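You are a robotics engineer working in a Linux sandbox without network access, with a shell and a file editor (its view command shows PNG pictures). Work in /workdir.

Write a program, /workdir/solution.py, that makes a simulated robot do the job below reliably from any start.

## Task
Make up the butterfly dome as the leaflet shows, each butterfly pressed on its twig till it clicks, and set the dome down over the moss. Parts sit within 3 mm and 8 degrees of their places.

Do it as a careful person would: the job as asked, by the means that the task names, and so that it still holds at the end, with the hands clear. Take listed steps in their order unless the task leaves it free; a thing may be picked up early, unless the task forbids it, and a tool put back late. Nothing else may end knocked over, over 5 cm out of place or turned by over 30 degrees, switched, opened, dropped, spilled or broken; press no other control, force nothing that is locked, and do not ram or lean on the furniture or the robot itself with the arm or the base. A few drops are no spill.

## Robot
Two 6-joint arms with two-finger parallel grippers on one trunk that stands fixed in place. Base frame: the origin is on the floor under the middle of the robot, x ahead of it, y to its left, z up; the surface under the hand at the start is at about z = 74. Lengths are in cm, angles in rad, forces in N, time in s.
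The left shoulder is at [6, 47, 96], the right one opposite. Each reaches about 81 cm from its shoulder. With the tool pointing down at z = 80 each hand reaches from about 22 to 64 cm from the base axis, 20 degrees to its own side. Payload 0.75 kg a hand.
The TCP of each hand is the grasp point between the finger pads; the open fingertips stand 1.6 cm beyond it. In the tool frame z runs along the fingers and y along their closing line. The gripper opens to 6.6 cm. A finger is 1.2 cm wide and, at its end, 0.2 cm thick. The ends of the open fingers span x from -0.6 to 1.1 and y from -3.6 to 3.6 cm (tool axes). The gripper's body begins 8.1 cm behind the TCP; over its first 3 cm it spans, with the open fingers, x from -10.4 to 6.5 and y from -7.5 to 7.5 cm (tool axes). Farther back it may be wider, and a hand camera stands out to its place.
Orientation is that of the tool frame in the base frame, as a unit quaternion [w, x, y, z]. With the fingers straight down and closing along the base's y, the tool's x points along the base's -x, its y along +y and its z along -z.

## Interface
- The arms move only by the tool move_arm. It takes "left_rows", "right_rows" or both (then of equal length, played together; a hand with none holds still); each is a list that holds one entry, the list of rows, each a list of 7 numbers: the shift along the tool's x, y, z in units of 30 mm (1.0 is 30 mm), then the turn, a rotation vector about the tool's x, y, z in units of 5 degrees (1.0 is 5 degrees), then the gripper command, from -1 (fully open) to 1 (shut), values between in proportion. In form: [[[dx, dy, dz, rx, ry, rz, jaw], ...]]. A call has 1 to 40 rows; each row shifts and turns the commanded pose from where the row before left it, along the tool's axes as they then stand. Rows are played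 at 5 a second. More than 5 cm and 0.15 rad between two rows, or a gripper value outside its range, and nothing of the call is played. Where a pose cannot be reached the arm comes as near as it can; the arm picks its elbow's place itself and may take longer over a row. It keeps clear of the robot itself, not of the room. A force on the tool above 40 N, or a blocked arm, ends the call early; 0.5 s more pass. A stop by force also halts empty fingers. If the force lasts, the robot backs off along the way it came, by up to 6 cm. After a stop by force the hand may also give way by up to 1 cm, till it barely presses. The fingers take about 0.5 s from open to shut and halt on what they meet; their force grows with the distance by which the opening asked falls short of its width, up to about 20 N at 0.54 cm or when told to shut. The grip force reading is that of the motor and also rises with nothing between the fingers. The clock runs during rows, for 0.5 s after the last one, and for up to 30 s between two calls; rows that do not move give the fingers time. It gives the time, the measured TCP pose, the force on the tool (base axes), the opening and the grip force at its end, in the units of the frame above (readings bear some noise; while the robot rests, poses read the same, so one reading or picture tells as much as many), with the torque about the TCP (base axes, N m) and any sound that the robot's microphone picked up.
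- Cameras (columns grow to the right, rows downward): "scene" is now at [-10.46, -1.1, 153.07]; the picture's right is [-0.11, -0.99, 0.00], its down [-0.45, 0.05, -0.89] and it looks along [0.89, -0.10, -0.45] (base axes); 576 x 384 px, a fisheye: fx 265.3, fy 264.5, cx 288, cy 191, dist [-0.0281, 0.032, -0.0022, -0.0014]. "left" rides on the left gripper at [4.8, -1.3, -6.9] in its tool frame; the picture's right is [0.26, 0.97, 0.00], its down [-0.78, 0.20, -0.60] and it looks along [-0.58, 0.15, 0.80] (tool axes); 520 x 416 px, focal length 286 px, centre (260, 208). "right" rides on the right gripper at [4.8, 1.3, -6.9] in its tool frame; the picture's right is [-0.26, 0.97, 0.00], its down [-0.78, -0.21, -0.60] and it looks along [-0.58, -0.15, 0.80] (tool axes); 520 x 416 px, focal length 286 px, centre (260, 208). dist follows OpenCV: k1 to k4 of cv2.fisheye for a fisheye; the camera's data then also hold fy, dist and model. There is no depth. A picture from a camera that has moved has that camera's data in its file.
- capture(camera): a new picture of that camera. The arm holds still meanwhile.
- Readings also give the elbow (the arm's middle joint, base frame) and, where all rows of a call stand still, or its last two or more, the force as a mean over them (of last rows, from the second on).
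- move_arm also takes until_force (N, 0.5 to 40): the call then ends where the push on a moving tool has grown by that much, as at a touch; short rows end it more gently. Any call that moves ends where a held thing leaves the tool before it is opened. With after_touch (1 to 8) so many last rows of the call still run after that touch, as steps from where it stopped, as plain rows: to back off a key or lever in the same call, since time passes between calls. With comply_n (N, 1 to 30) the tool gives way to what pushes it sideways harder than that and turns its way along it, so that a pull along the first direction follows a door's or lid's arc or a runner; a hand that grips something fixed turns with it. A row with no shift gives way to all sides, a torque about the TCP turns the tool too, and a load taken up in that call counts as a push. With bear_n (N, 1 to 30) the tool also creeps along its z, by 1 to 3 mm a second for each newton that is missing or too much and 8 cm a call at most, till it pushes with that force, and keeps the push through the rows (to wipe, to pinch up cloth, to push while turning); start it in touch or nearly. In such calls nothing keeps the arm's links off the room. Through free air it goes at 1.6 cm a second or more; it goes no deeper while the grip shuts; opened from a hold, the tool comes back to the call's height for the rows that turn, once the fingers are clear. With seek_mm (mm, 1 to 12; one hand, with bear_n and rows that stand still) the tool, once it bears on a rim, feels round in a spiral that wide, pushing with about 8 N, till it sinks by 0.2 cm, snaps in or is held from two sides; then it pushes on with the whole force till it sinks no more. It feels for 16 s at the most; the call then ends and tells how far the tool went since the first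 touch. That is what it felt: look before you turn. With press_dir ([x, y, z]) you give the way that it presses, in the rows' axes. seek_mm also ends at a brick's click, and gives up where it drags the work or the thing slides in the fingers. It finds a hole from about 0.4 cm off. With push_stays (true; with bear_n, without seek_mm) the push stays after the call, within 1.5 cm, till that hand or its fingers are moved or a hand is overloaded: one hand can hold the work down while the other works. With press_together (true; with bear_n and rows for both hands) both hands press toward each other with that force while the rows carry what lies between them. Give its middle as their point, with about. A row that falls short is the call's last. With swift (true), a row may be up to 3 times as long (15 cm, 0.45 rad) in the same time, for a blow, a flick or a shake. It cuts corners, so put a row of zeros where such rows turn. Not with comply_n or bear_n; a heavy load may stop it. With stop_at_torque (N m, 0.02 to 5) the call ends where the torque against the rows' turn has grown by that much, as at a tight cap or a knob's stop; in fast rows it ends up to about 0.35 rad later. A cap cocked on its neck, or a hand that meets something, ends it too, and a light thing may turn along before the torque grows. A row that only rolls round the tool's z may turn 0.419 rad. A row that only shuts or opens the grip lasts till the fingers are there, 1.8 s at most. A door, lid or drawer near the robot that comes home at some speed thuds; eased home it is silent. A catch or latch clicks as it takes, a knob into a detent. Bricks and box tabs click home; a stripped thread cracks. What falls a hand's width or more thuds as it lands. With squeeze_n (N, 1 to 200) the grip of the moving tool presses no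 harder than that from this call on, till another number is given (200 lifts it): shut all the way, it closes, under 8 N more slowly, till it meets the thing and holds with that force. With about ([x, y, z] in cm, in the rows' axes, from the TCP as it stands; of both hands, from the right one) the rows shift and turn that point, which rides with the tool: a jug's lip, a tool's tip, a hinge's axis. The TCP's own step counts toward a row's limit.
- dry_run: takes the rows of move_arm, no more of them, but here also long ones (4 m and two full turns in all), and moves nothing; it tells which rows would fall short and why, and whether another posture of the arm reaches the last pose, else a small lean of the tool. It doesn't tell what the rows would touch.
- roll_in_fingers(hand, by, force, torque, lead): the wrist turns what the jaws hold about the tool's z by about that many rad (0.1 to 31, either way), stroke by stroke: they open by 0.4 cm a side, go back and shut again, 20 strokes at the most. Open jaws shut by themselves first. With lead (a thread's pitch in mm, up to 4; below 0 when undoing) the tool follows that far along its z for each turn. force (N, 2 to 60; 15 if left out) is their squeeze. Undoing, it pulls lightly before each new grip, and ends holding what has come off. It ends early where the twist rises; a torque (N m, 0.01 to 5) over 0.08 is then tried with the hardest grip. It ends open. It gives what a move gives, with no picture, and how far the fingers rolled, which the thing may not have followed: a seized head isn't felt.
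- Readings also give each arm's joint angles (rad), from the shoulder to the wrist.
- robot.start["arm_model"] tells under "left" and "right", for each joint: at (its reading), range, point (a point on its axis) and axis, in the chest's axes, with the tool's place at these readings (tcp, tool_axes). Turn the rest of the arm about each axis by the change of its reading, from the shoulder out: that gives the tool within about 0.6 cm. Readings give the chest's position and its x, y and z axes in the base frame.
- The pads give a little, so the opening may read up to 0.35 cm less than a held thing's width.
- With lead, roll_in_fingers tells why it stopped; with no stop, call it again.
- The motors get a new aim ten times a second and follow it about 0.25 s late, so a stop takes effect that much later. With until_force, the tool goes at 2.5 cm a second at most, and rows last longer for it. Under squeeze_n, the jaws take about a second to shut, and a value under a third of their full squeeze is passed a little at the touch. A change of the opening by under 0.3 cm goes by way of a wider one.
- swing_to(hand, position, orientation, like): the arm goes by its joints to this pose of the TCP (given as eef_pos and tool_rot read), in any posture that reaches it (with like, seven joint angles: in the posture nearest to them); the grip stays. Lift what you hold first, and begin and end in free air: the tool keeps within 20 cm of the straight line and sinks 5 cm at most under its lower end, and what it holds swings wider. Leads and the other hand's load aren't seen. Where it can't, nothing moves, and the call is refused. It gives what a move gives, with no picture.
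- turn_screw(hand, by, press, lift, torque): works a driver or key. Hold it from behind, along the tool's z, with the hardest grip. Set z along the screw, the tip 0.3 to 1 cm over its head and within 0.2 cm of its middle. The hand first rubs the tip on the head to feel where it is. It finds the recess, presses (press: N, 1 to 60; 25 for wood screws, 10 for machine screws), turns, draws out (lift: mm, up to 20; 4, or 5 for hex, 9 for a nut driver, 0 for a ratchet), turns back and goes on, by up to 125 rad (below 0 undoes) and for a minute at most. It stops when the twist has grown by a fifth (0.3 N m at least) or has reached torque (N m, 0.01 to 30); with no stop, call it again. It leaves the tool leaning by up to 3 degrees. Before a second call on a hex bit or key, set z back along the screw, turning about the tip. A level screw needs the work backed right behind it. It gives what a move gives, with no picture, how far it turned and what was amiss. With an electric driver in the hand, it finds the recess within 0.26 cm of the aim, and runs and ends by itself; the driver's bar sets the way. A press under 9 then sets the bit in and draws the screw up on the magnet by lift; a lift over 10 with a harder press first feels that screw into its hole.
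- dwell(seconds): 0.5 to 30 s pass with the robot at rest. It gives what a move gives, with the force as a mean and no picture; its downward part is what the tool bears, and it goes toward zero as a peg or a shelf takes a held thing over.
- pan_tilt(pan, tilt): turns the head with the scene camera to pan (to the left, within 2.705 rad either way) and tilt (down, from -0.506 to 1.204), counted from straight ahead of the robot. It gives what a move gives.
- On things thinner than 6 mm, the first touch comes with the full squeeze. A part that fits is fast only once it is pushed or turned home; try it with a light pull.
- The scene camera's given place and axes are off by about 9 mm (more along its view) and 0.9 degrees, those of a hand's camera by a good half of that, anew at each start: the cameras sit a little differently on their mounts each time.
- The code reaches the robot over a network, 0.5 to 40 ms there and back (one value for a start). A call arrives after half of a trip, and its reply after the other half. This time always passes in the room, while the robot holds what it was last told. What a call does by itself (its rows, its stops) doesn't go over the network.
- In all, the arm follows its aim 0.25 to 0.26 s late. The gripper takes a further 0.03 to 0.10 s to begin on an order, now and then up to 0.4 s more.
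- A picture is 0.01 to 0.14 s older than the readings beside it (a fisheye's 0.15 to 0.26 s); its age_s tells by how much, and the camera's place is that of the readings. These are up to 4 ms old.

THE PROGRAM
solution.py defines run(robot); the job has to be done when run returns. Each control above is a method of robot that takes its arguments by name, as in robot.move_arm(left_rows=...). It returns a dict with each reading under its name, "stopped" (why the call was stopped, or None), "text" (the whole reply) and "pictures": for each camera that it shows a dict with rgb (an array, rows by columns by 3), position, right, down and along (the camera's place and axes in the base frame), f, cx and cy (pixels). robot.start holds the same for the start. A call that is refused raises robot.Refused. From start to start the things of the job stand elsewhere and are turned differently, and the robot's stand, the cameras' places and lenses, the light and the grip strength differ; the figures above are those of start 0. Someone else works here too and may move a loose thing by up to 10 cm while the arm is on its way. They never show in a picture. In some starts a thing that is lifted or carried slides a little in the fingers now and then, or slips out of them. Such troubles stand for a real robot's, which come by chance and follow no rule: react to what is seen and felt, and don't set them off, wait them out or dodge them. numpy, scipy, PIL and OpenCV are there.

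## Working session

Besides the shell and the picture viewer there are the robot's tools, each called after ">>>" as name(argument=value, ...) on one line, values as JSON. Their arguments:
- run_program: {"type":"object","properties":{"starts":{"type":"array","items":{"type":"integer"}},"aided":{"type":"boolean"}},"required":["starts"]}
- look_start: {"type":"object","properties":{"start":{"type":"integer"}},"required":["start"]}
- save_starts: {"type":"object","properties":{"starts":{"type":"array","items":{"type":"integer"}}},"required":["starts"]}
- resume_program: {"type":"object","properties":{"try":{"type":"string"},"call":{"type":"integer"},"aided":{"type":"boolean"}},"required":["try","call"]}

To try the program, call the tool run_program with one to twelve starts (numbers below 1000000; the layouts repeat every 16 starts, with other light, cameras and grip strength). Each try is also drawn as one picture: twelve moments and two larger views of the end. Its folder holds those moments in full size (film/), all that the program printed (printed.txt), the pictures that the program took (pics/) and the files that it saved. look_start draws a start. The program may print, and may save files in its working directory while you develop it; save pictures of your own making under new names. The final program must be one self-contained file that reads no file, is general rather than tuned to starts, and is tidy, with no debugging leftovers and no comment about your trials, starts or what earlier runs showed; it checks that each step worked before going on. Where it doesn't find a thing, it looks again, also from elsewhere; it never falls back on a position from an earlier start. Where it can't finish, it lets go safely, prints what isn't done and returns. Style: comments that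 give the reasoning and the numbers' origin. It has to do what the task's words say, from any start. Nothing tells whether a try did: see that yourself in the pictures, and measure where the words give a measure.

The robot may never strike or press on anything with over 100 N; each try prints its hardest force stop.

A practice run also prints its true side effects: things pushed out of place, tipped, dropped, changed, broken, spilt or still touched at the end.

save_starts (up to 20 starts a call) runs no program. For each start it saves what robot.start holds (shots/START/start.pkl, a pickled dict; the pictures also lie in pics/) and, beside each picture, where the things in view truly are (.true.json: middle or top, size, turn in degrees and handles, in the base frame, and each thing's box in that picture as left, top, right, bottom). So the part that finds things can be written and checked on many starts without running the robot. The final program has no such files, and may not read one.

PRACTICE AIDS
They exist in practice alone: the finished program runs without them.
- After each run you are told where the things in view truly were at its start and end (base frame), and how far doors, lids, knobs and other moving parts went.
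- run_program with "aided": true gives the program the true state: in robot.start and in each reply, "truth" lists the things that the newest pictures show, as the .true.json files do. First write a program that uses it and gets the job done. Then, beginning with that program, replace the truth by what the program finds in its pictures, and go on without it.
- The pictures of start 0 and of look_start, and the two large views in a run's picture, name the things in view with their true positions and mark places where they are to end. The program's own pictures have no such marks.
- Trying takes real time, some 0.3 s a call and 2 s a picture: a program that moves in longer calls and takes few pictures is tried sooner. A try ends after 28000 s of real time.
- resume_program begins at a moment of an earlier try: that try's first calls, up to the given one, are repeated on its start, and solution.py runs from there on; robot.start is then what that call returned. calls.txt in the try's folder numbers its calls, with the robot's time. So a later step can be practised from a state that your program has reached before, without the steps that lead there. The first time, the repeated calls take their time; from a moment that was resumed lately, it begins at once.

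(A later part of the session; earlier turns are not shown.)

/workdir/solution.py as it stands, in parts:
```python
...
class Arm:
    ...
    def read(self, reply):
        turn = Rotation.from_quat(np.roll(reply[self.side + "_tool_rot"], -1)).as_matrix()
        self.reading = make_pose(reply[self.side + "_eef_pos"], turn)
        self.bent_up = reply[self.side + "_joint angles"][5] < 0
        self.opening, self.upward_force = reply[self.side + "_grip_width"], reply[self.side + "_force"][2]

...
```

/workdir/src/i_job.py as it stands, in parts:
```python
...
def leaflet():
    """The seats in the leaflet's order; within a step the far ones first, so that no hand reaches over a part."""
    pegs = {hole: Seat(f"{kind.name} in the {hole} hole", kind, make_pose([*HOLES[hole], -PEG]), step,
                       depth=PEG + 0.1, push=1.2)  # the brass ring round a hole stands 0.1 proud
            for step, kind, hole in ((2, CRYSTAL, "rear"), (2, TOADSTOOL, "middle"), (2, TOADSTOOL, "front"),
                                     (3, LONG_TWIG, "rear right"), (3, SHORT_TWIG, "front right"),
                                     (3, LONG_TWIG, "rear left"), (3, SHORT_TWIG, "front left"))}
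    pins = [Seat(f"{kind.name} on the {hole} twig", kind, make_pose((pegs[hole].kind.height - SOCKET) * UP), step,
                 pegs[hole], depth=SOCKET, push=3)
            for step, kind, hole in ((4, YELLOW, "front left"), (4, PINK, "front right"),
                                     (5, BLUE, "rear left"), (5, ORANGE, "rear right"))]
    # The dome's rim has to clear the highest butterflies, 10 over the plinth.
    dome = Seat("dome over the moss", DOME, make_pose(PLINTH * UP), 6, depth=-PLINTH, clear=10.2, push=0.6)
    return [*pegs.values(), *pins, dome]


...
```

>>> run_program(starts=[80,81,82,83,86,88,91,92], aided=true)

```text
start 80: the program ran to its end; ended at 371 s after 146 calls; force stops 0; side effects: none; picture: runs/028_start80/film.png
truly, at the start (base frame, cm): toadstool middle [56.4, 34.1, 77.2], turned 52.0 degrees; toadstool middle [59.3, 23.8, 77.2], turned 60.0 degrees; long twig middle [39.0, 19.5, 79.9], turned -90.0 degrees; long twig middle [51.0, 19.5, 79.9], turned -90.0 degrees; short twig middle [57.0, 19.5, 78.2], turned -90.0 degrees; short twig middle [45.0, 19.5, 78.2], turned -90.0 degrees; clear dome middle [56.8, -16.5, 83.3], turned -90.0 degrees; blue butterfly middle [45.1, -11.5, 77.0], turned -90.0 degrees; orange butterfly middle [37.6, -20.0, 77.0], turned -90.0 degrees; yellow butterfly middle [37.6, -11.5, 77.0], turned -90.0 degrees; pink butterfly middle [45.1, -20.0, 77.0], turned -90.0 degrees; mossy base middle [49.5, 3.5, 76.3], turned -90.0 degrees; butterfly dome project board middle [48.5, 3.5, 75.3], turned -90.0 degrees; purple t-shirt middle [67.5, 54.4, 77.5], its own corners (two of the hem, then the upper outer ends) [[71.8, 54.4, 74.5], [67.5, 56.0, 74.5], [62.6, 62.4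, 74.5], [68.6, 43.8, 74.7]], the middle of its top edge [62.5, 51.9, 74.5], 20% lying open; shirt basket middle [67.0, 54.0, 76.5], turned -90.0 degrees
truly, at the end (base frame, cm): crystal point middle [63.6, 15.9, 77.8], turned -105.0 degrees; long twig middle [39.0, 19.5, 79.9], turned -90.0 degrees; long twig middle [51.0, 19.5, 79.9], turned -90.0 degrees; short twig middle [57.0, 19.5, 78.2], turned -90.0 degrees; clear dome middle [49.6, 3.5, 84.9], turned -123.0 degrees; blue butterfly middle [45.0, -11.5, 77.0], turned -87.0 degrees; orange butterfly middle [37.6, -20.0, 77.0], turned -90.0 degrees; yellow butterfly middle [37.6, -11.5, 77.0], turned -90.0 degrees; pink butterfly middle [45.1, -20.0, 77.0], turned -90.0 degrees
Trouble: dropped on purpose.

start 81: the program ran to its end; ended at 356 s after 144 calls; force stops 0; side effects: none; picture: runs/028_start81/film.png
truly, at the start (base frame, cm): long twig middle [44.0, 14.5, 79.9], turned -90.0 degrees; long twig middle [56.0, 14.5, 79.9], turned -90.0 degrees; clear dome middle [61.8, -21.5, 83.3], turned -90.0 degrees; blue butterfly middle [50.1, -16.5, 77.0], turned -90.0 degrees; orange butterfly middle [42.6, -25.0, 77.0], turned -90.0 degrees; yellow butterfly middle [42.6, -16.5, 77.0], turned -90.0 degrees; pink butterfly middle [50.1, -25.0, 77.0], turned -90.0 degrees; mossy base middle [54.5, -1.5, 76.3], turned -90.0 degrees; butterfly dome project board middle [53.5, -1.5, 75.3], turned -90.0 degrees
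truly, at the end (base frame, cm): long twig middle [44.0, 14.5, 79.9], turned -90.0 degrees; long twig middle [56.0, 14.5, 79.9], turned -90.0 degrees; short twig middle [62.0, 14.5, 78.2], turned -90.0 degrees; clear dome middle [54.6, -1.5, 84.9], turned -13.0 degrees; blue butterfly middle [50.1, -16.5, 77.0], turned -90.0 degrees; orange butterfly middle [42.6, -25.0, 77.0], turned -90.0 degrees; yellow butterfly middle [42.6, -16.5, 77.0], turned -90.0 degrees; pink butterfly middle [50.1, -25.0, 77.0], turned -90.0 degrees
Trouble: dropped on purpose.

start 82: the program ran to its end; ended at 360 s after 143 calls; force stops 0; side effects: none; picture: runs/028_start82/film.png
truly, at the start (base frame, cm): toadstool middle [66.1, 15.3, 76.1], turned -103.0 degrees; toadstool middle [30.5, 22.3, 76.1], turned 33.0 degrees; crystal point middle [37.2, 8.1, 77.8], turned -48.0 degrees; long twig middle [39.0, 14.5, 79.9], turned -90.0 degrees; long twig middle [51.0, 14.5, 79.9], turned -90.0 degrees; short twig middle [57.0, 14.5, 78.2], turned -90.0 degrees; short twig middle [45.0, 14.5, 78.2], turned -90.0 degrees; clear dome middle [58.1, -22.4, 83.3], turned -116.0 degrees; blue butterfly middle [45.1, -16.5, 77.0], turned -90.0 degrees; orange butterfly middle [37.6, -25.0, 77.0], turned -90.0 degrees; yellow butterfly middle [37.6, -16.5, 77.0], turned -90.0 degrees; pink butterfly middle [45.1, -25.0, 77.0], turned -90.0 degrees; mossy base middle [49.5, -1.5, 76.3], turned -90.0 degrees; butterfly dome project board middle [48.5, -1.5, 75.3], turned -90.0 degrees
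truly, at the end (base frame, cm): toadstool middle [30.5, 22.3, 76.1], turned 33.0 degrees; long twig middle [39.0, 14.5, 79.9], turned -90.0 degrees; long twig middle [51.0, 14.5, 79.9], turned -90.0 degrees; clear dome middle [49.6, -1.3, 84.9], turned -158.0 degrees; blue butterfly middle [45.1, -16.5, 77.0], turned -90.0 degrees; orange butterfly middle [37.6, -25.0, 77.0], turned -90.0 degrees; yellow butterfly middle [37.6, -16.5, 77.0], turned -90.0 degrees; pink butterfly middle [45.1, -25.0, 77.0], turned -90.0 degrees
Trouble: dropped on purpose.

start 83: the program ran to its end; ended at 349 s after 144 calls; force stops 0; side effects: none; picture: runs/028_start83/film.png
truly, at the start (base frame, cm): toadstool middle [30.5, -13.4, 75.1], turned 113.0 degrees; toadstool middle [39.8, 27.6, 76.1], turned -59.0 degrees; crystal point middle [37.1, 2.3, 77.8], turned -92.0 degrees; long twig middle [39.0, 9.5, 79.9], turned -90.0 degrees; long twig middle [51.0, 9.5, 79.9], turned -90.0 degrees; short twig middle [57.0, 9.5, 78.2], turned -90.0 degrees; short twig middle [45.0, 9.5, 78.2], turned -90.0 degrees; clear dome middle [56.8, -26.5, 83.3], turned -90.0 degrees; blue butterfly middle [45.1, -21.5, 77.0], turned -90.0 degrees; orange butterfly middle [37.6, -30.0, 77.0], turned -90.0 degrees; yellow butterfly middle [37.6, -21.5, 77.0], turned -90.0 degrees; pink butterfly middle [45.1, -30.0, 77.0], turned -90.0 degrees; mossy base middle [49.5, -6.5, 76.3], turned -90.0 degrees; butterfly dome project board middle [48.5, -6.5, 75.3], turned -90.0 degrees
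truly, at the end (base frame, cm): toadstool middle [30.5, -13.2, 75.0], turned 114.0 degrees; toadstool middle [39.8, 27.6, 76.1], turned -59.0 degrees; crystal point middle [37.1, 2.3, 77.8], turned -92.0 degrees; long twig middle [39.0, 9.5, 79.9], turned -90.0 degrees; long twig middle [51.0, 9.5, 79.9], turned -90.0 degrees; short twig middle [57.0, 9.5, 78.2], turned -90.0 degrees; clear dome middle [49.4, -6.7, 84.9], turned 14.0 degrees; blue butterfly middle [45.1, -21.5, 77.0], turned -90.0 degrees; orange butterfly middle [37.6, -30.0, 77.0], turned -90.0 degrees; yellow butterfly middle [37.6, -21.5, 77.0], turned -90.0 degrees; pink butterfly middle [45.1, -30.0, 77.0], turned -90.0 degrees
Trouble: dropped on purpose.

start 86: the program ran to its end; ended at 375 s after 155 calls; force stops 0; side effects: none; picture: runs/028_start86/film.png
truly, at the start (base frame, cm): toadstool middle [30.0, 16.2, 77.2], turned -171.0 degrees; toadstool middle [55.7, 11.0, 77.2], turned 102.0 degrees; crystal point middle [55.3, 26.1, 77.8], turned 179.0 degrees; long twig middle [34.0, 19.5, 79.9], turned -90.0 degrees; long twig middle [46.0, 19.5, 79.9], turned -90.0 degrees; short twig middle [52.0, 19.5, 78.2], turned -90.0 degrees; short twig middle [40.0, 19.5, 78.2], turned -90.0 degrees; clear dome middle [51.8, -16.5, 83.3], turned -90.0 degrees; blue butterfly middle [40.1, -11.5, 77.0], turned -90.0 degrees; orange butterfly middle [32.6, -20.0, 77.0], turned -90.0 degrees; yellow butterfly middle [32.6, -11.5, 77.0], turned -90.0 degrees; pink butterfly middle [40.1, -20.0, 77.0], turned -90.0 degrees; mossy base middle [44.5, 3.5, 76.3], turned -90.0 degrees; butterfly dome project board middle [43.5, 3.5, 75.3], turned -90.0 degrees
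truly, at the end (base frame, cm): toadstool middle [30.0, 16.2, 77.2], turned -172.0 degrees; toadstool middle [55.7, 11.0, 77.2], turned 102.0 degrees; long twig middle [34.0, 19.5, 79.9], turned -90.0 degrees; long twig middle [46.0, 19.5, 79.9], turned -90.0 degrees; short twig middle [52.0, 19.5, 78.2], turned -90.0 degrees; clear dome middle [44.6, 3.6, 84.9], turned -131.0 degrees; blue butterfly middle [40.0, -11.5, 77.0], turned -90.0 degrees; orange butterfly middle [32.5, -20.0, 77.0], turned -90.0 degrees; yellow butterfly middle [32.5, -11.5, 77.0], turned -90.0 degrees; pink butterfly middle [40.0, -20.0, 77.0], turned -90.0 degrees
Trouble: dropped on purpose.

start 88: the program ran to its end; ended at 359 s after 148 calls; force stops 0; side effects: none; picture: runs/028_start88/film.png
truly, at the start (base frame, cm): toadstool middle [54.1, 18.5, 77.2], turned -19.0 degrees; toadstool middle [31.2, 19.3, 77.2], turned -179.0 degrees; crystal point middle [53.9, 2.9, 77.8], turned 147.0 degrees; long twig middle [29.0, 14.5, 79.9], turned -90.0 degrees; long twig middle [41.0, 14.5, 79.9], turned -90.0 degrees; short twig middle [47.0, 14.5, 78.2], turned -90.0 degrees; short twig middle [35.0, 14.5, 78.2], turned -90.0 degrees; clear dome middle [46.8, -21.5, 83.3], turned -90.0 degrees; blue butterfly middle [35.1, -16.5, 77.0], turned -90.0 degrees; orange butterfly middle [27.6, -25.0, 77.0], turned -90.0 degrees; yellow butterfly middle [27.6, -16.5, 77.0], turned -90.0 degrees; pink butterfly middle [35.1, -25.0, 77.0], turned -90.0 degrees; mossy base middle [39.5, -1.5, 76.3], turned -90.0 degrees; butterfly dome project board middle [38.5, -1.5, 75.3], turned -90.0 degrees; butterfly dome leaflet middle [70.1, 8.7, 87.3], turned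 -86.0 degrees
truly, at the end (base frame, cm): toadstool middle [31.2, 19.3, 77.2], turned -179.0 degrees; crystal point middle [53.9, 2.9, 77.8], turned 147.0 degrees; long twig middle [29.0, 14.5, 79.9], turned -90.0 degrees; long twig middle [41.0, 14.5, 79.9], turned -90.0 degrees; short twig middle [47.0, 14.5, 78.2], turned -90.0 degrees; clear dome middle [39.6, -1.5, 84.9], turned 47.0 degrees; blue butterfly middle [35.1, -16.5, 77.0], turned -90.0 degrees; orange butterfly middle [27.6, -25.0, 77.0], turned -90.0 degrees; yellow butterfly middle [27.6, -16.5, 77.0], turned -90.0 degrees; pink butterfly middle [35.1, -25.0, 77.0], turned -90.0 degrees; green t-shirt middle [56.5, -52.4, 77.5], its own corners (two of the hem, then the upper outer ends) [[52.2, -52.4, 74.5], [56.5, -54.0, 74.5], [61.4, -60.4, 74.5], [55.4, -41.8, 74.7]], the middle of its top edge [61.5, -49.9, 74.5], 20% lying open; purple t-shirt middle [57.5, 49.4, 77.5], its own corners (two of the hem, then the upper outer ends) [[61.8, 49.4, 74.5], [57.5, 51.0, 74.5], [52.6, 57.4, 74.5], [58.6, 38.8, 74.7]], the middle of its top edge [52.5, 46.9, 74.5], 20% lying open
Trouble: dropped on purpose.

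start 91: the program ran to its end; ended at 350 s after 143 calls; force stops 0; side effects: none; picture: runs/028_start91/film.png
truly, at the start (base frame, cm): toadstool middle [61.3, 4.8, 77.2], turned 159.0 degrees; toadstool middle [60.2, -4.3, 77.2], turned 73.0 degrees; crystal point middle [29.5, -11.3, 76.7], turned 49.0 degrees; long twig middle [39.0, 4.5, 79.9], turned -90.0 degrees; long twig middle [51.0, 4.5, 79.9], turned -90.0 degrees; short twig middle [57.0, 4.5, 78.2], turned -90.0 degrees; short twig middle [45.0, 4.5, 78.2], turned -90.0 degrees; clear dome middle [56.8, -31.5, 83.3], turned -90.0 degrees; blue butterfly middle [45.1, -26.5, 77.0], turned -90.0 degrees; orange butterfly middle [37.6, -35.0, 77.0], turned -90.0 degrees; yellow butterfly middle [37.6, -26.5, 77.0], turned -90.0 degrees; pink butterfly middle [45.1, -35.0, 77.0], turned -90.0 degrees; mossy base middle [49.5, -11.5, 76.3], turned -90.0 degrees; butterfly dome project board middle [48.5, -11.5, 75.3], turned -90.0 degrees
truly, at the end (base frame, cm): toadstool middle [60.2, -4.3, 77.2], turned 73.0 degrees; crystal point middle [29.5, -11.3, 76.7], turned 49.0 degrees; long twig middle [39.0, 4.5, 79.9], turned -90.0 degrees; long twig middle [51.0, 4.5, 79.9], turned -90.0 degrees; short twig middle [57.0, 4.5, 78.2], turned -90.0 degrees; clear dome middle [49.7, -11.4, 84.9], turned 29.0 degrees; blue butterfly middle [45.1, -26.5, 77.0], turned -90.0 degrees; orange butterfly middle [37.6, -35.0, 77.0], turned -90.0 degrees; yellow butterfly middle [37.6, -26.5, 77.0], turned -90.0 degrees; pink butterfly middle [45.1, -35.0, 77.0], turned -90.0 degrees
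Trouble: dropped on purpose.

start 92: the program ran to its end; ended at 363 s after 154 calls; force stops 0; side effects: none; picture: runs/028_start92/film.png
truly, at the start (base frame, cm): toadstool middle [36.5, 22.3, 77.2], turned -17.0 degrees; toadstool middle [63.8, -0.3, 77.2], turned -42.0 degrees; crystal point middle [45.9, 9.0, 77.8], turned -71.0 degrees; long twig middle [39.0, 14.5, 79.9], turned -90.0 degrees; long twig middle [51.0, 14.5, 79.9], turned -90.0 degrees; short twig middle [57.0, 14.5, 78.2], turned -90.0 degrees; short twig middle [45.0, 14.5, 78.2], turned -90.0 degrees; clear dome middle [59.4, -26.4, 83.3], turned 95.0 degrees; blue butterfly middle [45.1, -16.5, 77.0], turned -90.0 degrees; orange butterfly middle [37.6, -25.0, 77.0], turned -90.0 degrees; yellow butterfly middle [37.6, -16.5, 77.0], turned -90.0 degrees; pink butterfly middle [45.1, -25.0, 77.0], turned -90.0 degrees; mossy base middle [49.5, -1.5, 76.3], turned -90.0 degrees; butterfly dome project board middle [48.5, -1.5, 75.3], turned -90.0 degrees
truly, at the end (base frame, cm): toadstool middle [36.5, 22.3, 77.2], turned -17.0 degrees; toadstool middle [63.8, -0.3, 77.2], turned -42.0 degrees; crystal point middle [45.9, 9.0, 77.8], turned -71.0 degrees; long twig middle [39.0, 14.5, 79.9], turned -90.0 degrees; long twig middle [51.0, 14.5, 79.9], turned -90.0 degrees; short twig middle [57.0, 14.5, 78.2], turned -90.0 degrees; clear dome middle [49.5, -1.3, 84.9], turned 116.0 degrees; blue butterfly middle [45.1, -16.5, 77.0], turned -90.0 degrees; orange butterfly middle [37.6, -25.0, 77.0], turned -90.0 degrees; yellow butterfly middle [37.6, -16.5, 77.0], turned -90.0 degrees; pink butterfly middle [45.1, -25.0, 77.0], turned -90.0 degrees
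Trouble: dropped on purpose.
```

```bash
cd /workdir && for r in runs/028_*; do echo == $r; grep -E "DROP|FAILED|found dome|CHECK" $r/trace.txt | cut -c1-170 | tail -n +2 | paste -s -d'|' | sed 's/  */ /g; s/dome over the moss//'; done
```

```text
== runs/028_start80
213 DROP dome [54.37 -6.36 82.68]|218 FAILED dropped on purpose|266 found dome [52.99 -5.75 76.18] lean 11.9 yaw -170|357 CHECK  True [ 0.04 -0.02 -0.01] lean 0.4 yaw 140
== runs/028_start81
215 DROP dome [57.87 -8.28 84.47]|218 FAILED dropped on purpose|264 found dome [57.9 -7.6 76.34] lean 12.5 yaw -47|343 CHECK  True [ 0.05 -0. -0.01] lean 0.3 yaw 14
== runs/028_start82
210 DROP dome [ 55.01 -11.78 82.82]|214 FAILED dropped on purpose|260 found dome [ 54.84 -11.01 76.3 ] lean 10.2 yaw -160|347 CHECK  True [ 0.04 0.1 -0.02] lean 0.2 yaw 146
== runs/028_start83
207 DROP dome [ 54.76 -17.08 82.31]|210 FAILED dropped on purpose|257 found dome [ 54.5 -16.27 76.04] lean 11.7 yaw 173|337 CHECK  True [-0.05 -0.09 -0.01] lean 0.3 yaw -97
== runs/028_start86
212 DROP dome [49.76 -5.9 83.28]|216 FAILED dropped on purpose|264 found dome [49.4 -5.14 76.23] lean 11.8 yaw 27|361 CHECK  True [ 0.07 0.01 -0.02] lean 0.2 yaw -25
== runs/028_start88
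214 DROP dome [41.75 -6.19 85.67]|217 FAILED dropped on purpose|264 found dome [41.89 -5.43 76.16] lean 12.5 yaw -177|346 CHECK  True [ 0.02 -0. -0. ] lean 0.2 yaw -56
== runs/028_start91
209 DROP dome [ 52.48 -17.7 84.73]|212 FAILED dropped on purpose|258 found dome [ 52.37 -17.35 76.21] lean 12.1 yaw 158|338 CHECK  True [0.1 0.07 0.01] lean 0.1 yaw -100
== runs/028_start92
211 DROP dome [ 57.54 -16.8 81.47]|215 FAILED dropped on purpose|261 found dome [ 57.52 -16.89 74.84] lean 0.1 yaw 4|351 CHECK  True [ 0.05 0.05 -0.03] lean 0.2 yaw 14
```

```bash
cd /workdir && cat src/*.py dev/debug.py > solution.py && python -c "import ast;ast.parse(open('solution.py').read())" && rm -rf tmp/src_run029 && cp -r src tmp/src_run029
```

```text
(no output)
```

>>> run_program(starts=[112,129,146,163,180,197,215,235,253,271,286,300])

```text
start 112: the program ran to its end; ended at 1246 s after 682 calls; force stops 0; side effects: none; picture: runs/029_start112/film.png
truly, at the start (base frame, cm): toadstool middle [56.4, 34.1, 77.2], turned 52.0 degrees; toadstool middle [59.3, 23.8, 77.2], turned 60.0 degrees; crystal point middle [63.6, 15.9, 77.8], turned -105.0 degrees; long twig middle [39.0, 19.5, 79.9], turned -90.0 degrees; long twig middle [51.0, 19.5, 79.9], turned -90.0 degrees; short twig middle [57.0, 19.5, 78.2], turned -90.0 degrees; short twig middle [45.0, 19.5, 78.2], turned -90.0 degrees; clear dome middle [56.8, -16.5, 83.3], turned -90.0 degrees; blue butterfly middle [45.1, -11.5, 77.0], turned -90.0 degrees; orange butterfly middle [37.6, -20.0, 77.0], turned -90.0 degrees; yellow butterfly middle [37.6, -11.5, 77.0], turned -90.0 degrees; pink butterfly middle [45.1, -20.0, 77.0], turned -90.0 degrees; mossy base middle [49.5, 3.5, 76.3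], turned -90.0 degrees; butterfly dome project board middle [48.5, 3.5, 75.3], turned -90.0 degrees
truly, at the end (base frame, cm): toadstool middle [49.5, 3.4, 78.3], turned 13.0 degrees; toadstool middle [45.0, 3.4, 78.3], turned -35.0 degrees; crystal point middle [54.7, 3.5, 78.9], turned -148.0 degrees; long twig middle [52.1, 6.6, 80.9], turned 59.0 degrees; long twig middle [52.2, 0.4, 80.9], turned -95.0 degrees; short twig middle [47.6, 0.0, 79.2], turned -80.0 degrees; short twig middle [47.5, 6.9, 79.2], turned 124.0 degrees; clear dome middle [49.6, 3.6, 84.9], turned -85.0 degrees; blue butterfly middle [52.2, 6.6, 85.8], turned -89.0 degrees; orange butterfly middle [52.2, 0.4, 85.8], turned -89.0 degrees; yellow butterfly middle [47.6, 6.9, 82.4], turned -90.0 degrees; pink butterfly middle [47.6, 0.0, 82.4], turned -90.0 degrees
Trouble: the toadstool isn't where it was.

start 129: the program ran to its end; ended at 1176 s after 656 calls; force stops 0; side effects: none; picture: runs/029_start129/film.png
truly, at the start (base frame, cm): toadstool middle [52.3, 18.8, 77.2], turned 102.0 degrees; toadstool middle [68.3, 18.2, 77.2], turned 164.0 degrees; crystal point middle [57.3, 28.8, 77.8], turned 151.0 degrees; long twig middle [44.0, 14.5, 79.9], turned -90.0 degrees; long twig middle [56.0, 14.5, 79.9], turned -90.0 degrees; short twig middle [62.0, 14.5, 78.2], turned -90.0 degrees; short twig middle [50.0, 14.5, 78.2], turned -90.0 degrees; clear dome middle [61.8, -21.5, 83.3], turned -90.0 degrees; blue butterfly middle [50.1, -16.5, 77.0], turned -90.0 degrees; orange butterfly middle [42.6, -25.0, 77.0], turned -90.0 degrees; yellow butterfly middle [42.6, -16.5, 77.0], turned -90.0 degrees; pink butterfly middle [50.1, -25.0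, 77.0], turned -90.0 degrees; mossy base middle [54.5, -1.5, 76.3], turned -90.0 degrees; butterfly dome project board middle [53.5, -1.5, 75.3], turned -90.0 degrees
truly, at the end (base frame, cm): toadstool middle [50.0, -1.6, 78.3], turned 150.0 degrees; crystal point middle [59.7, -1.5, 78.9], turned 80.0 degrees; long twig middle [57.1, -4.6, 80.9], turned -122.0 degrees; long twig middle [57.1, 1.6, 80.9], turned -96.0 degrees; short twig middle [52.5, 1.9, 79.2], turned -102.0 degrees; short twig middle [52.6, -4.9, 79.2], turned -175.0 degrees; clear dome middle [54.8, -1.4, 84.9], turned -72.0 degrees; blue butterfly middle [57.2, 1.6, 85.8], turned -90.0 degrees; orange butterfly middle [57.2, -4.6, 85.8], turned -90.0 degrees; yellow butterfly middle [52.6, 1.9, 82.4], turned -90.0 degrees; pink butterfly middle [52.6, -4.9, 82.4], turned -90.0 degrees

start 146: the program ran to its end; ended at 1208 s after 675 calls; force stops 0; side effects: none; picture: runs/029_start146/film.png
truly, at the start (base frame, cm): toadstool middle [66.1, 15.3, 76.1], turned -103.0 degrees; toadstool middle [30.5, 22.3, 76.1], turned 33.0 degrees; crystal point middle [37.2, 8.1, 77.8], turned -48.0 degrees; long twig middle [39.0, 14.5, 79.9], turned -90.0 degrees; long twig middle [51.0, 14.5, 79.9], turned -90.0 degrees; short twig middle [57.0, 14.5, 78.2], turned -90.0 degrees; short twig middle [45.0, 14.5, 78.2], turned -90.0 degrees; clear dome middle [58.1, -22.4, 83.3], turned -116.0 degrees; blue butterfly middle [45.1, -16.5, 77.0], turned -90.0 degrees; orange butterfly middle [37.6, -25.0, 77.0], turned -90.0 degrees; yellow butterfly middle [37.6, -16.5, 77.0], turned -90.0 degrees; pink butterfly middle [45.1, -25.0, 77.0], turned -90.0 degrees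; mossy base middle [49.5, -1.5, 76.3], turned -90.0 degrees; butterfly dome project board middle [48.5, -1.5, 75.3], turned -90.0 degrees
truly, at the end (base frame, cm): toadstool middle [44.8, -1.5, 78.3], turned -106.0 degrees; crystal point middle [54.5, -1.5, 78.9], turned -30.0 degrees; long twig middle [52.0, -4.6, 80.9], turned -107.0 degrees; long twig middle [52.0, 1.6, 80.9], turned -103.0 degrees; short twig middle [47.4, 1.9, 79.2], turned -109.0 degrees; short twig middle [47.4, -4.9, 79.2], turned 171.0 degrees; clear dome middle [49.6, -1.6, 84.9], turned -93.0 degrees; blue butterfly middle [52.0, 1.6, 85.8], turned -90.0 degrees; orange butterfly middle [52.1, -4.6, 85.8], turned -90.0 degrees; yellow butterfly middle [47.4, 1.9, 82.4], turned -90.0 degrees; pink butterfly middle [47.4, -4.9, 82.4], turned -90.0 degrees

start 163: the program ran to its end; ended at 1381 s after 780 calls; force stops 0; side effects: none; picture: runs/029_start163/film.png
truly, at the start (base frame, cm): toadstool middle [30.5, -13.4, 75.1], turned 113.0 degrees; crystal point middle [37.1, 2.3, 77.8], turned -92.0 degrees; long twig middle [39.0, 9.5, 79.9], turned -90.0 degrees; long twig middle [51.0, 9.5, 79.9], turned -90.0 degrees; short twig middle [57.0, 9.5, 78.2], turned -90.0 degrees; short twig middle [45.0, 9.5, 78.2], turned -90.0 degrees; clear dome middle [56.8, -26.5, 83.3], turned -90.0 degrees; blue butterfly middle [45.1, -21.5, 77.0], turned -90.0 degrees; orange butterfly middle [37.6, -30.0, 77.0], turned -90.0 degrees; yellow butterfly middle [37.6, -21.5, 77.0], turned -90.0 degrees; pink butterfly middle [45.1, -30.0, 77.0], turned -90.0 degrees; mossy base middle [49.5, -6.5, 76.3], turned -90.0 degrees; butterfly dome project board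 middle [48.5, -6.5, 75.3], turned -90.0 degrees
truly, at the end (base frame, cm): toadstool middle [45.0, -6.7, 78.3], turned -111.0 degrees; crystal point middle [54.7, -6.6, 78.9], turned -90.0 degrees; long twig middle [52.2, -9.7, 80.9], turned -109.0 degrees; long twig middle [52.2, -3.5, 80.9], turned 70.0 degrees; short twig middle [47.6, -3.2, 79.2], turned -107.0 degrees; short twig middle [47.6, -10.0, 79.2], turned -92.0 degrees; clear dome middle [49.8, -6.7, 84.9], turned -77.0 degrees; blue butterfly middle [52.3, -3.5, 85.8], turned -90.0 degrees; orange butterfly middle [52.2, -9.7, 85.8], turned -89.0 degrees; yellow butterfly middle [47.7, -3.2, 82.4], turned -91.0 degrees; pink butterfly middle [47.7, -10.0, 82.4], turned -89.0 degrees
Trouble: the long twig can't be put there as it is held.

start 180: the program ran to its end; ended at 1215 s after 655 calls; force stops 0; side effects: none; picture: runs/029_start180/film.png
truly, at the start (base frame, cm): toadstool middle [33.6, 2.7, 77.2], turned 100.0 degrees; toadstool middle [39.6, 35.6, 77.2], turned -45.0 degrees; crystal point middle [50.7, 35.8, 77.8], turned -52.0 degrees; long twig middle [39.0, 19.5, 79.9], turned -90.0 degrees; long twig middle [51.0, 19.5, 79.9], turned -90.0 degrees; short twig middle [57.0, 19.5, 78.2], turned -90.0 degrees; short twig middle [45.0, 19.5, 78.2], turned -90.0 degrees; clear dome middle [56.8, -16.5, 83.3], turned -90.0 degrees; blue butterfly middle [45.1, -11.5, 77.0], turned -90.0 degrees; orange butterfly middle [37.6, -20.0, 77.0], turned -90.0 degrees; yellow butterfly middle [37.6, -11.5, 77.0], turned -90.0 degrees; pink butterfly middle [45.1, -20.0, 77.0], turned -90.0 degrees; mossy base middle [49.5, 3.5, 76.3], turned -90.0 degrees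; butterfly dome project board middle [48.5, 3.5, 75.3], turned -90.0 degrees; purple t-shirt middle [67.5, 54.4, 77.5], its own corners (two of the hem, then the upper outer ends) [[71.8, 54.4, 74.5], [67.5, 56.0, 74.5], [62.6, 62.4, 74.5], [68.5, 43.8, 74.7]], the middle of its top edge [62.4, 52.0, 74.5], 20% lying open; shirt basket middle [67.0, 54.0, 76.5], turned -90.0 degrees
truly, at the end (base frame, cm): toadstool middle [49.4, 3.5, 78.3], turned 87.0 degrees; toadstool middle [44.9, 3.5, 78.3], turned -179.0 degrees; crystal point middle [54.5, 3.5, 78.9], turned 152.0 degrees; long twig middle [52.1, 0.4, 80.9], turned 133.0 degrees; long twig middle [52.1, 6.6, 80.9], turned -78.0 degrees; short twig middle [47.5, 6.9, 79.2], turned -104.0 degrees; short twig middle [47.5, 0.1, 79.2], turned 165.0 degrees; clear dome middle [49.6, 3.5, 84.9], turned -51.0 degrees; blue butterfly middle [52.2, 6.6, 85.8], turned -90.0 degrees; orange butterfly middle [52.1, 0.4, 85.8], turned -92.0 degrees; yellow butterfly middle [47.6, 6.9, 82.4], turned -90.0 degrees; pink butterfly middle [47.5, 0.1, 82.4], turned -91.0 degrees
Trouble: the dome isn't where it was.

start 197: the program ran to its end; ended at 1210 s after 669 calls; force stops 0; side effects: none; picture: runs/029_start197/film.png
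truly, at the start (base frame, cm): toadstool middle [43.4, 23.2, 77.2], turned -21.0 degrees; toadstool middle [51.8, 36.0, 77.2], turned -9.0 degrees; crystal point middle [61.7, 16.9, 77.8], turned -29.0 degrees; long twig middle [39.0, 19.5, 79.9], turned -90.0 degrees; long twig middle [51.0, 19.5, 79.9], turned -90.0 degrees; short twig middle [57.0, 19.5, 78.2], turned -90.0 degrees; short twig middle [45.0, 19.5, 78.2], turned -90.0 degrees; clear dome middle [56.8, -16.5, 83.3], turned -90.0 degrees; blue butterfly middle [45.1, -11.5, 77.0], turned -90.0 degrees; orange butterfly middle [37.6, -20.0, 77.0], turned -90.0 degrees; yellow butterfly middle [37.6, -11.5, 77.0], turned -90.0 degrees; pink butterfly middle [45.1, -20.0, 77.0], turned -90.0 degrees; mossy base middle [49.5, 3.5, 76.3], turned -90.0 degrees; butterfly dome project board middle [48.5, 3.5, 75.3], turned -90.0 degrees
truly, at the end (base frame, cm): toadstool middle [44.8, 3.5, 78.3], turned 22.0 degrees; toadstool middle [49.3, 3.5, 78.3], turned -177.0 degrees; crystal point middle [54.6, 3.4, 78.9], turned -30.0 degrees; long twig middle [52.0, 0.4, 80.9], turned 136.0 degrees; long twig middle [52.1, 6.6, 80.9], turned -101.0 degrees; short twig middle [47.4, 6.9, 79.2], turned -106.0 degrees; short twig middle [47.4, 0.1, 79.2], turned 167.0 degrees; clear dome middle [49.6, 3.4, 84.9], turned -60.0 degrees; blue butterfly middle [52.1, 6.6, 85.8], turned -90.0 degrees; orange butterfly middle [52.1, 0.4, 85.8], turned -91.0 degrees; yellow butterfly middle [47.5, 6.9, 82.4], turned -89.0 degrees; pink butterfly middle [47.5, 0.1, 82.4], turned -90.0 degrees

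start 215: the program ran to its end; ended at 1307 s after 722 calls; force stops 0; side effects: none; picture: runs/029_start215/film.png
truly, at the start (base frame, cm): toadstool middle [28.1, 14.1, 77.2], turned -157.0 degrees; toadstool middle [60.3, 11.0, 76.1], turned -72.0 degrees; crystal point middle [25.6, 11.6, 74.8], turned 37.0 degrees; long twig middle [34.0, 14.5, 79.9], turned -90.0 degrees; long twig middle [46.0, 14.5, 79.9], turned -90.0 degrees; short twig middle [52.0, 14.5, 78.2], turned -90.0 degrees; short twig middle [40.0, 14.5, 78.2], turned -90.0 degrees; clear dome middle [51.8, -21.5, 83.3], turned -90.0 degrees; blue butterfly middle [40.1, -16.5, 77.0], turned -90.0 degrees; orange butterfly middle [32.6, -25.0, 77.0], turned -90.0 degrees; yellow butterfly middle [32.6, -16.5, 77.0], turned -90.0 degrees; pink butterfly middle [40.1, -25.0, 77.0], turned -90.0 degrees; mossy base middle [44.5, -1.5, 76.3], turned -90.0 degrees; butterfly dome project board middle [43.5, -1.5, 75.3], turned -90.0 degrees
truly, at the end (base frame, cm): toadstool middle [39.9, -1.4, 78.3], turned -174.0 degrees; toadstool middle [44.4, -1.5, 78.3], turned -118.0 degrees; crystal point middle [49.6, -1.5, 78.9], turned -152.0 degrees; long twig middle [47.1, -4.5, 80.9], turned -103.0 degrees; long twig middle [47.1, 1.6, 80.9], turned -104.0 degrees; short twig middle [42.5, 1.9, 79.2], turned -111.0 degrees; short twig middle [42.5, -4.9, 79.2], turned 162.0 degrees; clear dome middle [44.5, -1.5, 84.9], turned -68.0 degrees; blue butterfly middle [47.2, 1.6, 85.8], turned -90.0 degrees; orange butterfly middle [47.1, -4.5, 85.8], turned -89.0 degrees; yellow butterfly middle [42.6, 1.9, 82.4], turned -90.0 degrees; pink butterfly middle [42.5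, -4.9, 82.4], turned -90.0 degrees

start 235: the program ran to its end; ended at 1220 s after 650 calls; force stops 0; side effects: none; picture: runs/029_start235/film.png
truly, at the start (base frame, cm): toadstool middle [61.3, 4.8, 77.2], turned 159.0 degrees; toadstool middle [60.2, -4.3, 77.2], turned 73.0 degrees; long twig middle [39.0, 4.5, 79.9], turned -90.0 degrees; long twig middle [51.0, 4.5, 79.9], turned -90.0 degrees; short twig middle [57.0, 4.5, 78.2], turned -90.0 degrees; short twig middle [45.0, 4.5, 78.2], turned -90.0 degrees; clear dome middle [56.8, -31.5, 83.3], turned -90.0 degrees; blue butterfly middle [45.1, -26.5, 77.0], turned -90.0 degrees; orange butterfly middle [37.6, -35.0, 77.0], turned -90.0 degrees; yellow butterfly middle [37.6, -26.5, 77.0], turned -90.0 degrees; pink butterfly middle [45.1, -35.0, 77.0], turned -90.0 degrees; mossy base middle [49.5, -11.5, 76.3], turned -90.0 degrees; butterfly dome project board middle [48.5, -11.5, 75.3], turned -90.0 degrees
truly, at the end (base frame, cm): toadstool middle [44.9, -11.4, 78.3], turned -166.0 degrees; toadstool middle [49.5, -11.4, 78.3], turned -14.0 degrees; crystal point middle [54.7, -11.3, 78.9], turned -91.0 degrees; long twig middle [52.2, -14.5, 80.9], turned -116.0 degrees; long twig middle [52.2, -8.3, 80.9], turned -169.0 degrees; short twig middle [47.5, -8.0, 79.2], turned -103.0 degrees; short twig middle [47.6, -14.8, 79.2], turned -106.0 degrees; clear dome middle [49.8, -11.4, 84.9], turned -65.0 degrees; blue butterfly middle [52.2, -8.3, 85.8], turned -89.0 degrees; orange butterfly middle [52.3, -14.5, 85.8], turned -89.0 degrees; yellow butterfly middle [47.6, -8.0, 82.4], turned -90.0 degrees; pink butterfly middle [47.7, -14.8, 82.4], turned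 -89.0 degrees

start 253: the program ran to its end; ended at 1405 s after 778 calls; force stops 0; side effects: none; picture: runs/029_start253/film.png
truly, at the start (base frame, cm): toadstool middle [44.2, 33.8, 75.3], turned 175.0 degrees; toadstool middle [57.5, -7.8, 77.2], turned -95.0 degrees; crystal point middle [55.4, 16.5, 77.8], turned -146.0 degrees; long twig middle [34.0, 14.5, 79.9], turned -90.0 degrees; long twig middle [46.0, 14.5, 79.9], turned -90.0 degrees; short twig middle [52.0, 14.5, 78.2], turned -90.0 degrees; short twig middle [40.0, 14.5, 78.2], turned -90.0 degrees; clear dome middle [54.4, -25.9, 83.3], turned -94.0 degrees; blue butterfly middle [40.1, -16.5, 77.0], turned -90.0 degrees; orange butterfly middle [32.6, -25.0, 77.0], turned -90.0 degrees; yellow butterfly middle [32.6, -16.5, 77.0], turned -90.0 degrees; pink butterfly middle [40.1, -25.0, 77.0], turned -90.0 degrees; mossy base middle [44.5, -1.5, 76.3], turned -90.0 degrees; butterfly dome project board middle [43.5, -1.5, 75.3], turned -90.0 degrees; butterfly dome leaflet middle [74.2, 6.3, 87.3], turned -88.0 degrees
truly, at the end (base frame, cm): toadstool middle [39.7, -1.4, 78.3], turned 46.0 degrees; toadstool middle [44.2, -1.4, 78.3], turned -92.0 degrees; crystal point middle [49.4, -1.2, 78.9], turned -88.0 degrees; long twig middle [47.0, -4.4, 80.9], turned -114.0 degrees; long twig middle [46.9, 1.8, 80.9], turned -103.0 degrees; short twig middle [42.3, 2.0, 79.2], turned -135.0 degrees; short twig middle [42.4, -4.8, 79.2], turned 170.0 degrees; clear dome middle [44.6, -1.4, 84.9], turned -73.0 degrees; blue butterfly middle [47.0, 1.8, 85.8], turned -89.0 degrees; orange butterfly middle [47.1, -4.4, 85.8], turned -89.0 degrees; yellow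 butterfly middle [42.3, 2.0, 82.4], turned -89.0 degrees; pink butterfly middle [42.5, -4.8, 82.4], turned -89.0 degrees

start 271: the program ran to its end; ended at 1471 s after 684 calls; force stops 0; side effects: none; picture: runs/029_start271/film.png
truly, at the start (base frame, cm): toadstool middle [44.6, 17.1, 77.2], turned 12.0 degrees; toadstool middle [44.6, -3.8, 77.2], turned -128.0 degrees; crystal point middle [61.9, 19.3, 77.8], turned 178.0 degrees; long twig middle [49.0, 14.5, 79.9], turned -90.0 degrees; long twig middle [61.0, 14.5, 79.9], turned -90.0 degrees; short twig middle [67.0, 14.5, 78.2], turned -90.0 degrees; short twig middle [55.0, 14.5, 78.2], turned -90.0 degrees; clear dome middle [66.8, -21.5, 83.3], turned -90.0 degrees; blue butterfly middle [55.1, -16.5, 77.0], turned -90.0 degrees; orange butterfly middle [47.6, -25.0, 77.0], turned -90.0 degrees; yellow butterfly middle [47.6, -16.5, 77.0], turned -90.0 degrees; pink butterfly middle [55.1, -25.0, 77.0], turned -90.0 degrees; mossy base middle [59.5, -1.5, 76.3], turned -90.0 degrees; butterfly dome project board middle [58.5, -1.5, 75.3], turned -90.0 degrees
truly, at the end (base frame, cm): toadstool middle [54.9, -1.6, 78.3], turned 31.0 degrees; toadstool middle [59.4, -1.5, 78.3], turned -70.0 degrees; crystal point middle [46.6, -1.2, 77.8], turned -65.0 degrees; long twig middle [49.0, 14.5, 79.9], turned -90.0 degrees; long twig middle [61.0, 14.5, 79.9], turned -90.0 degrees; short twig middle [67.0, 14.5, 78.2], turned -90.0 degrees; short twig middle [55.0, 14.5, 78.2], turned -90.0 degrees; clear dome middle [66.8, -21.5, 83.3], turned -90.0 degrees; blue butterfly middle [55.1, -16.5, 77.0], turned -90.0 degrees; orange butterfly middle [47.6, -25.0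, 77.0], turned -90.0 degrees; yellow butterfly middle [47.6, -16.5, 77.0], turned -90.0 degrees; pink butterfly middle [55.1, -25.0, 77.0], turned -90.0 degrees
Trouble: the crystal can't be put there as it is held.
Trouble: the crystal can't be put there as it is held.
Trouble: the crystal can't be put there as it is held.
Trouble: the crystal can't be put there as it is held.
Trouble: the crystal can't be put there as it is held.
Trouble: the crystal can't be put there as it is held.
Trouble: the crystal can't be put there as it is held.
Trouble: the crystal can't be put there as it is held.
Trouble: the crystal can't be put there as it is held.
Not done: crystal in the rear hole.
Not done: long twig in the rear right hole.
Not done: short twig in the front right hole.
Not done: long twig in the rear left hole.
Not done: short twig in the front left hole.
Not done: yellow butterfly on the front left twig.
Not done: pink butterfly on the front right twig.
Not done: blue butterfly on the rear left twig.
Not done: orange butterfly on the rear right twig.
Not done: dome over the moss.

start 286: the program ran to its end; ended at 1183 s after 650 calls; force stops 0; side effects: none; picture: runs/029_start286/film.png
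truly, at the start (base frame, cm): toadstool middle [45.4, 26.7, 77.2], turned 16.0 degrees; toadstool middle [33.1, 4.0, 77.2], turned -129.0 degrees; crystal point middle [56.2, 30.8, 77.8], turned 161.0 degrees; long twig middle [39.0, 14.5, 79.9], turned -90.0 degrees; long twig middle [51.0, 14.5, 79.9], turned -90.0 degrees; short twig middle [57.0, 14.5, 78.2], turned -90.0 degrees; short twig middle [45.0, 14.5, 78.2], turned -90.0 degrees; clear dome middle [56.8, -21.5, 83.3], turned -90.0 degrees; blue butterfly middle [45.1, -16.5, 77.0], turned -90.0 degrees; orange butterfly middle [37.6, -25.0, 77.0], turned -90.0 degrees; yellow butterfly middle [37.6, -16.5, 77.0], turned -90.0 degrees; pink butterfly middle [45.1, -25.0, 77.0], turned -90.0 degrees; mossy base middle [49.5, -1.5, 76.3], turned -90.0 degrees; butterfly dome project board middle [48.5, -1.5, 75.3], turned -90.0 degrees
truly, at the end (base frame, cm): toadstool middle [45.0, -1.6, 78.3], turned -160.0 degrees; toadstool middle [49.5, -1.6, 78.3], turned -146.0 degrees; crystal point middle [54.7, -1.6, 78.9], turned 28.0 degrees; long twig middle [52.2, -4.7, 80.9], turned -118.0 degrees; long twig middle [52.2, 1.5, 80.9], turned -101.0 degrees; short twig middle [47.5, 1.8, 79.2], turned -104.0 degrees; short twig middle [47.6, -5.0, 79.2], turned 167.0 degrees; clear dome middle [49.8, -1.5, 84.9], turned -69.0 degrees; blue butterfly middle [52.2, 1.5, 85.8], turned -91.0 degrees; orange butterfly middle [52.3, -4.7, 85.8], turned -90.0 degrees; yellow butterfly middle [47.6, 1.8, 82.4], turned -90.0 degrees; pink butterfly middle [47.6, -5.0, 82.4], turned -90.0 degrees

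start 300: the program ran to its end; ended at 2374 s after 930 calls; force stops 0; side effects: none; picture: runs/029_start300/film.png
truly, at the start (base frame, cm): toadstool middle [36.5, 22.3, 77.2], turned -17.0 degrees; toadstool middle [63.8, -0.3, 77.2], turned -42.0 degrees; crystal point middle [45.9, 9.0, 77.8], turned -71.0 degrees; long twig middle [39.0, 14.5, 79.9], turned -90.0 degrees; long twig middle [51.0, 14.5, 79.9], turned -90.0 degrees; short twig middle [57.0, 14.5, 78.2], turned -90.0 degrees; short twig middle [45.0, 14.5, 78.2], turned -90.0 degrees; clear dome middle [59.4, -26.4, 83.3], turned 95.0 degrees; blue butterfly middle [45.1, -16.5, 77.0], turned -90.0 degrees; orange butterfly middle [37.6, -25.0, 77.0], turned -90.0 degrees; yellow butterfly middle [37.6, -16.5, 77.0], turned -90.0 degrees; pink butterfly middle [45.1, -25.0, 77.0], turned -90.0 degrees; mossy base middle [49.5, -1.5, 76.3], turned -90.0 degrees; butterfly dome project board middle [48.5, -1.5, 75.3], turned -90.0 degrees
truly, at the end (base frame, cm): toadstool middle [44.8, -1.4, 78.3], turned -28.0 degrees; crystal point middle [54.5, -1.4, 78.9], turned -92.0 degrees; long twig middle [51.9, -4.5, 80.9], turned 159.0 degrees; long twig middle [52.0, 1.7, 80.9], turned -103.0 degrees; short twig middle [47.4, 2.0, 79.2], turned -108.0 degrees; short twig middle [47.4, -4.8, 79.2], turned 175.0 degrees; clear dome middle [49.5, -1.4, 84.9], turned 119.0 degrees; blue butterfly middle [52.0, 1.7, 85.8], turned -90.0 degrees; orange butterfly middle [52.0, -4.5, 85.8], turned -90.0 degrees; yellow butterfly middle [47.4, 2.0, 82.4], turned -90.0 degrees; pink butterfly middle [47.4, -4.8, 82.4], turned -89.0 degrees
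Trouble: the pink butterfly isn't where it was.
Trouble: the pink butterfly can't be found.
Trouble: the pink butterfly can't be found.
Trouble: the pink butterfly isn't where it was.
Trouble: the pink butterfly can't be found.
```

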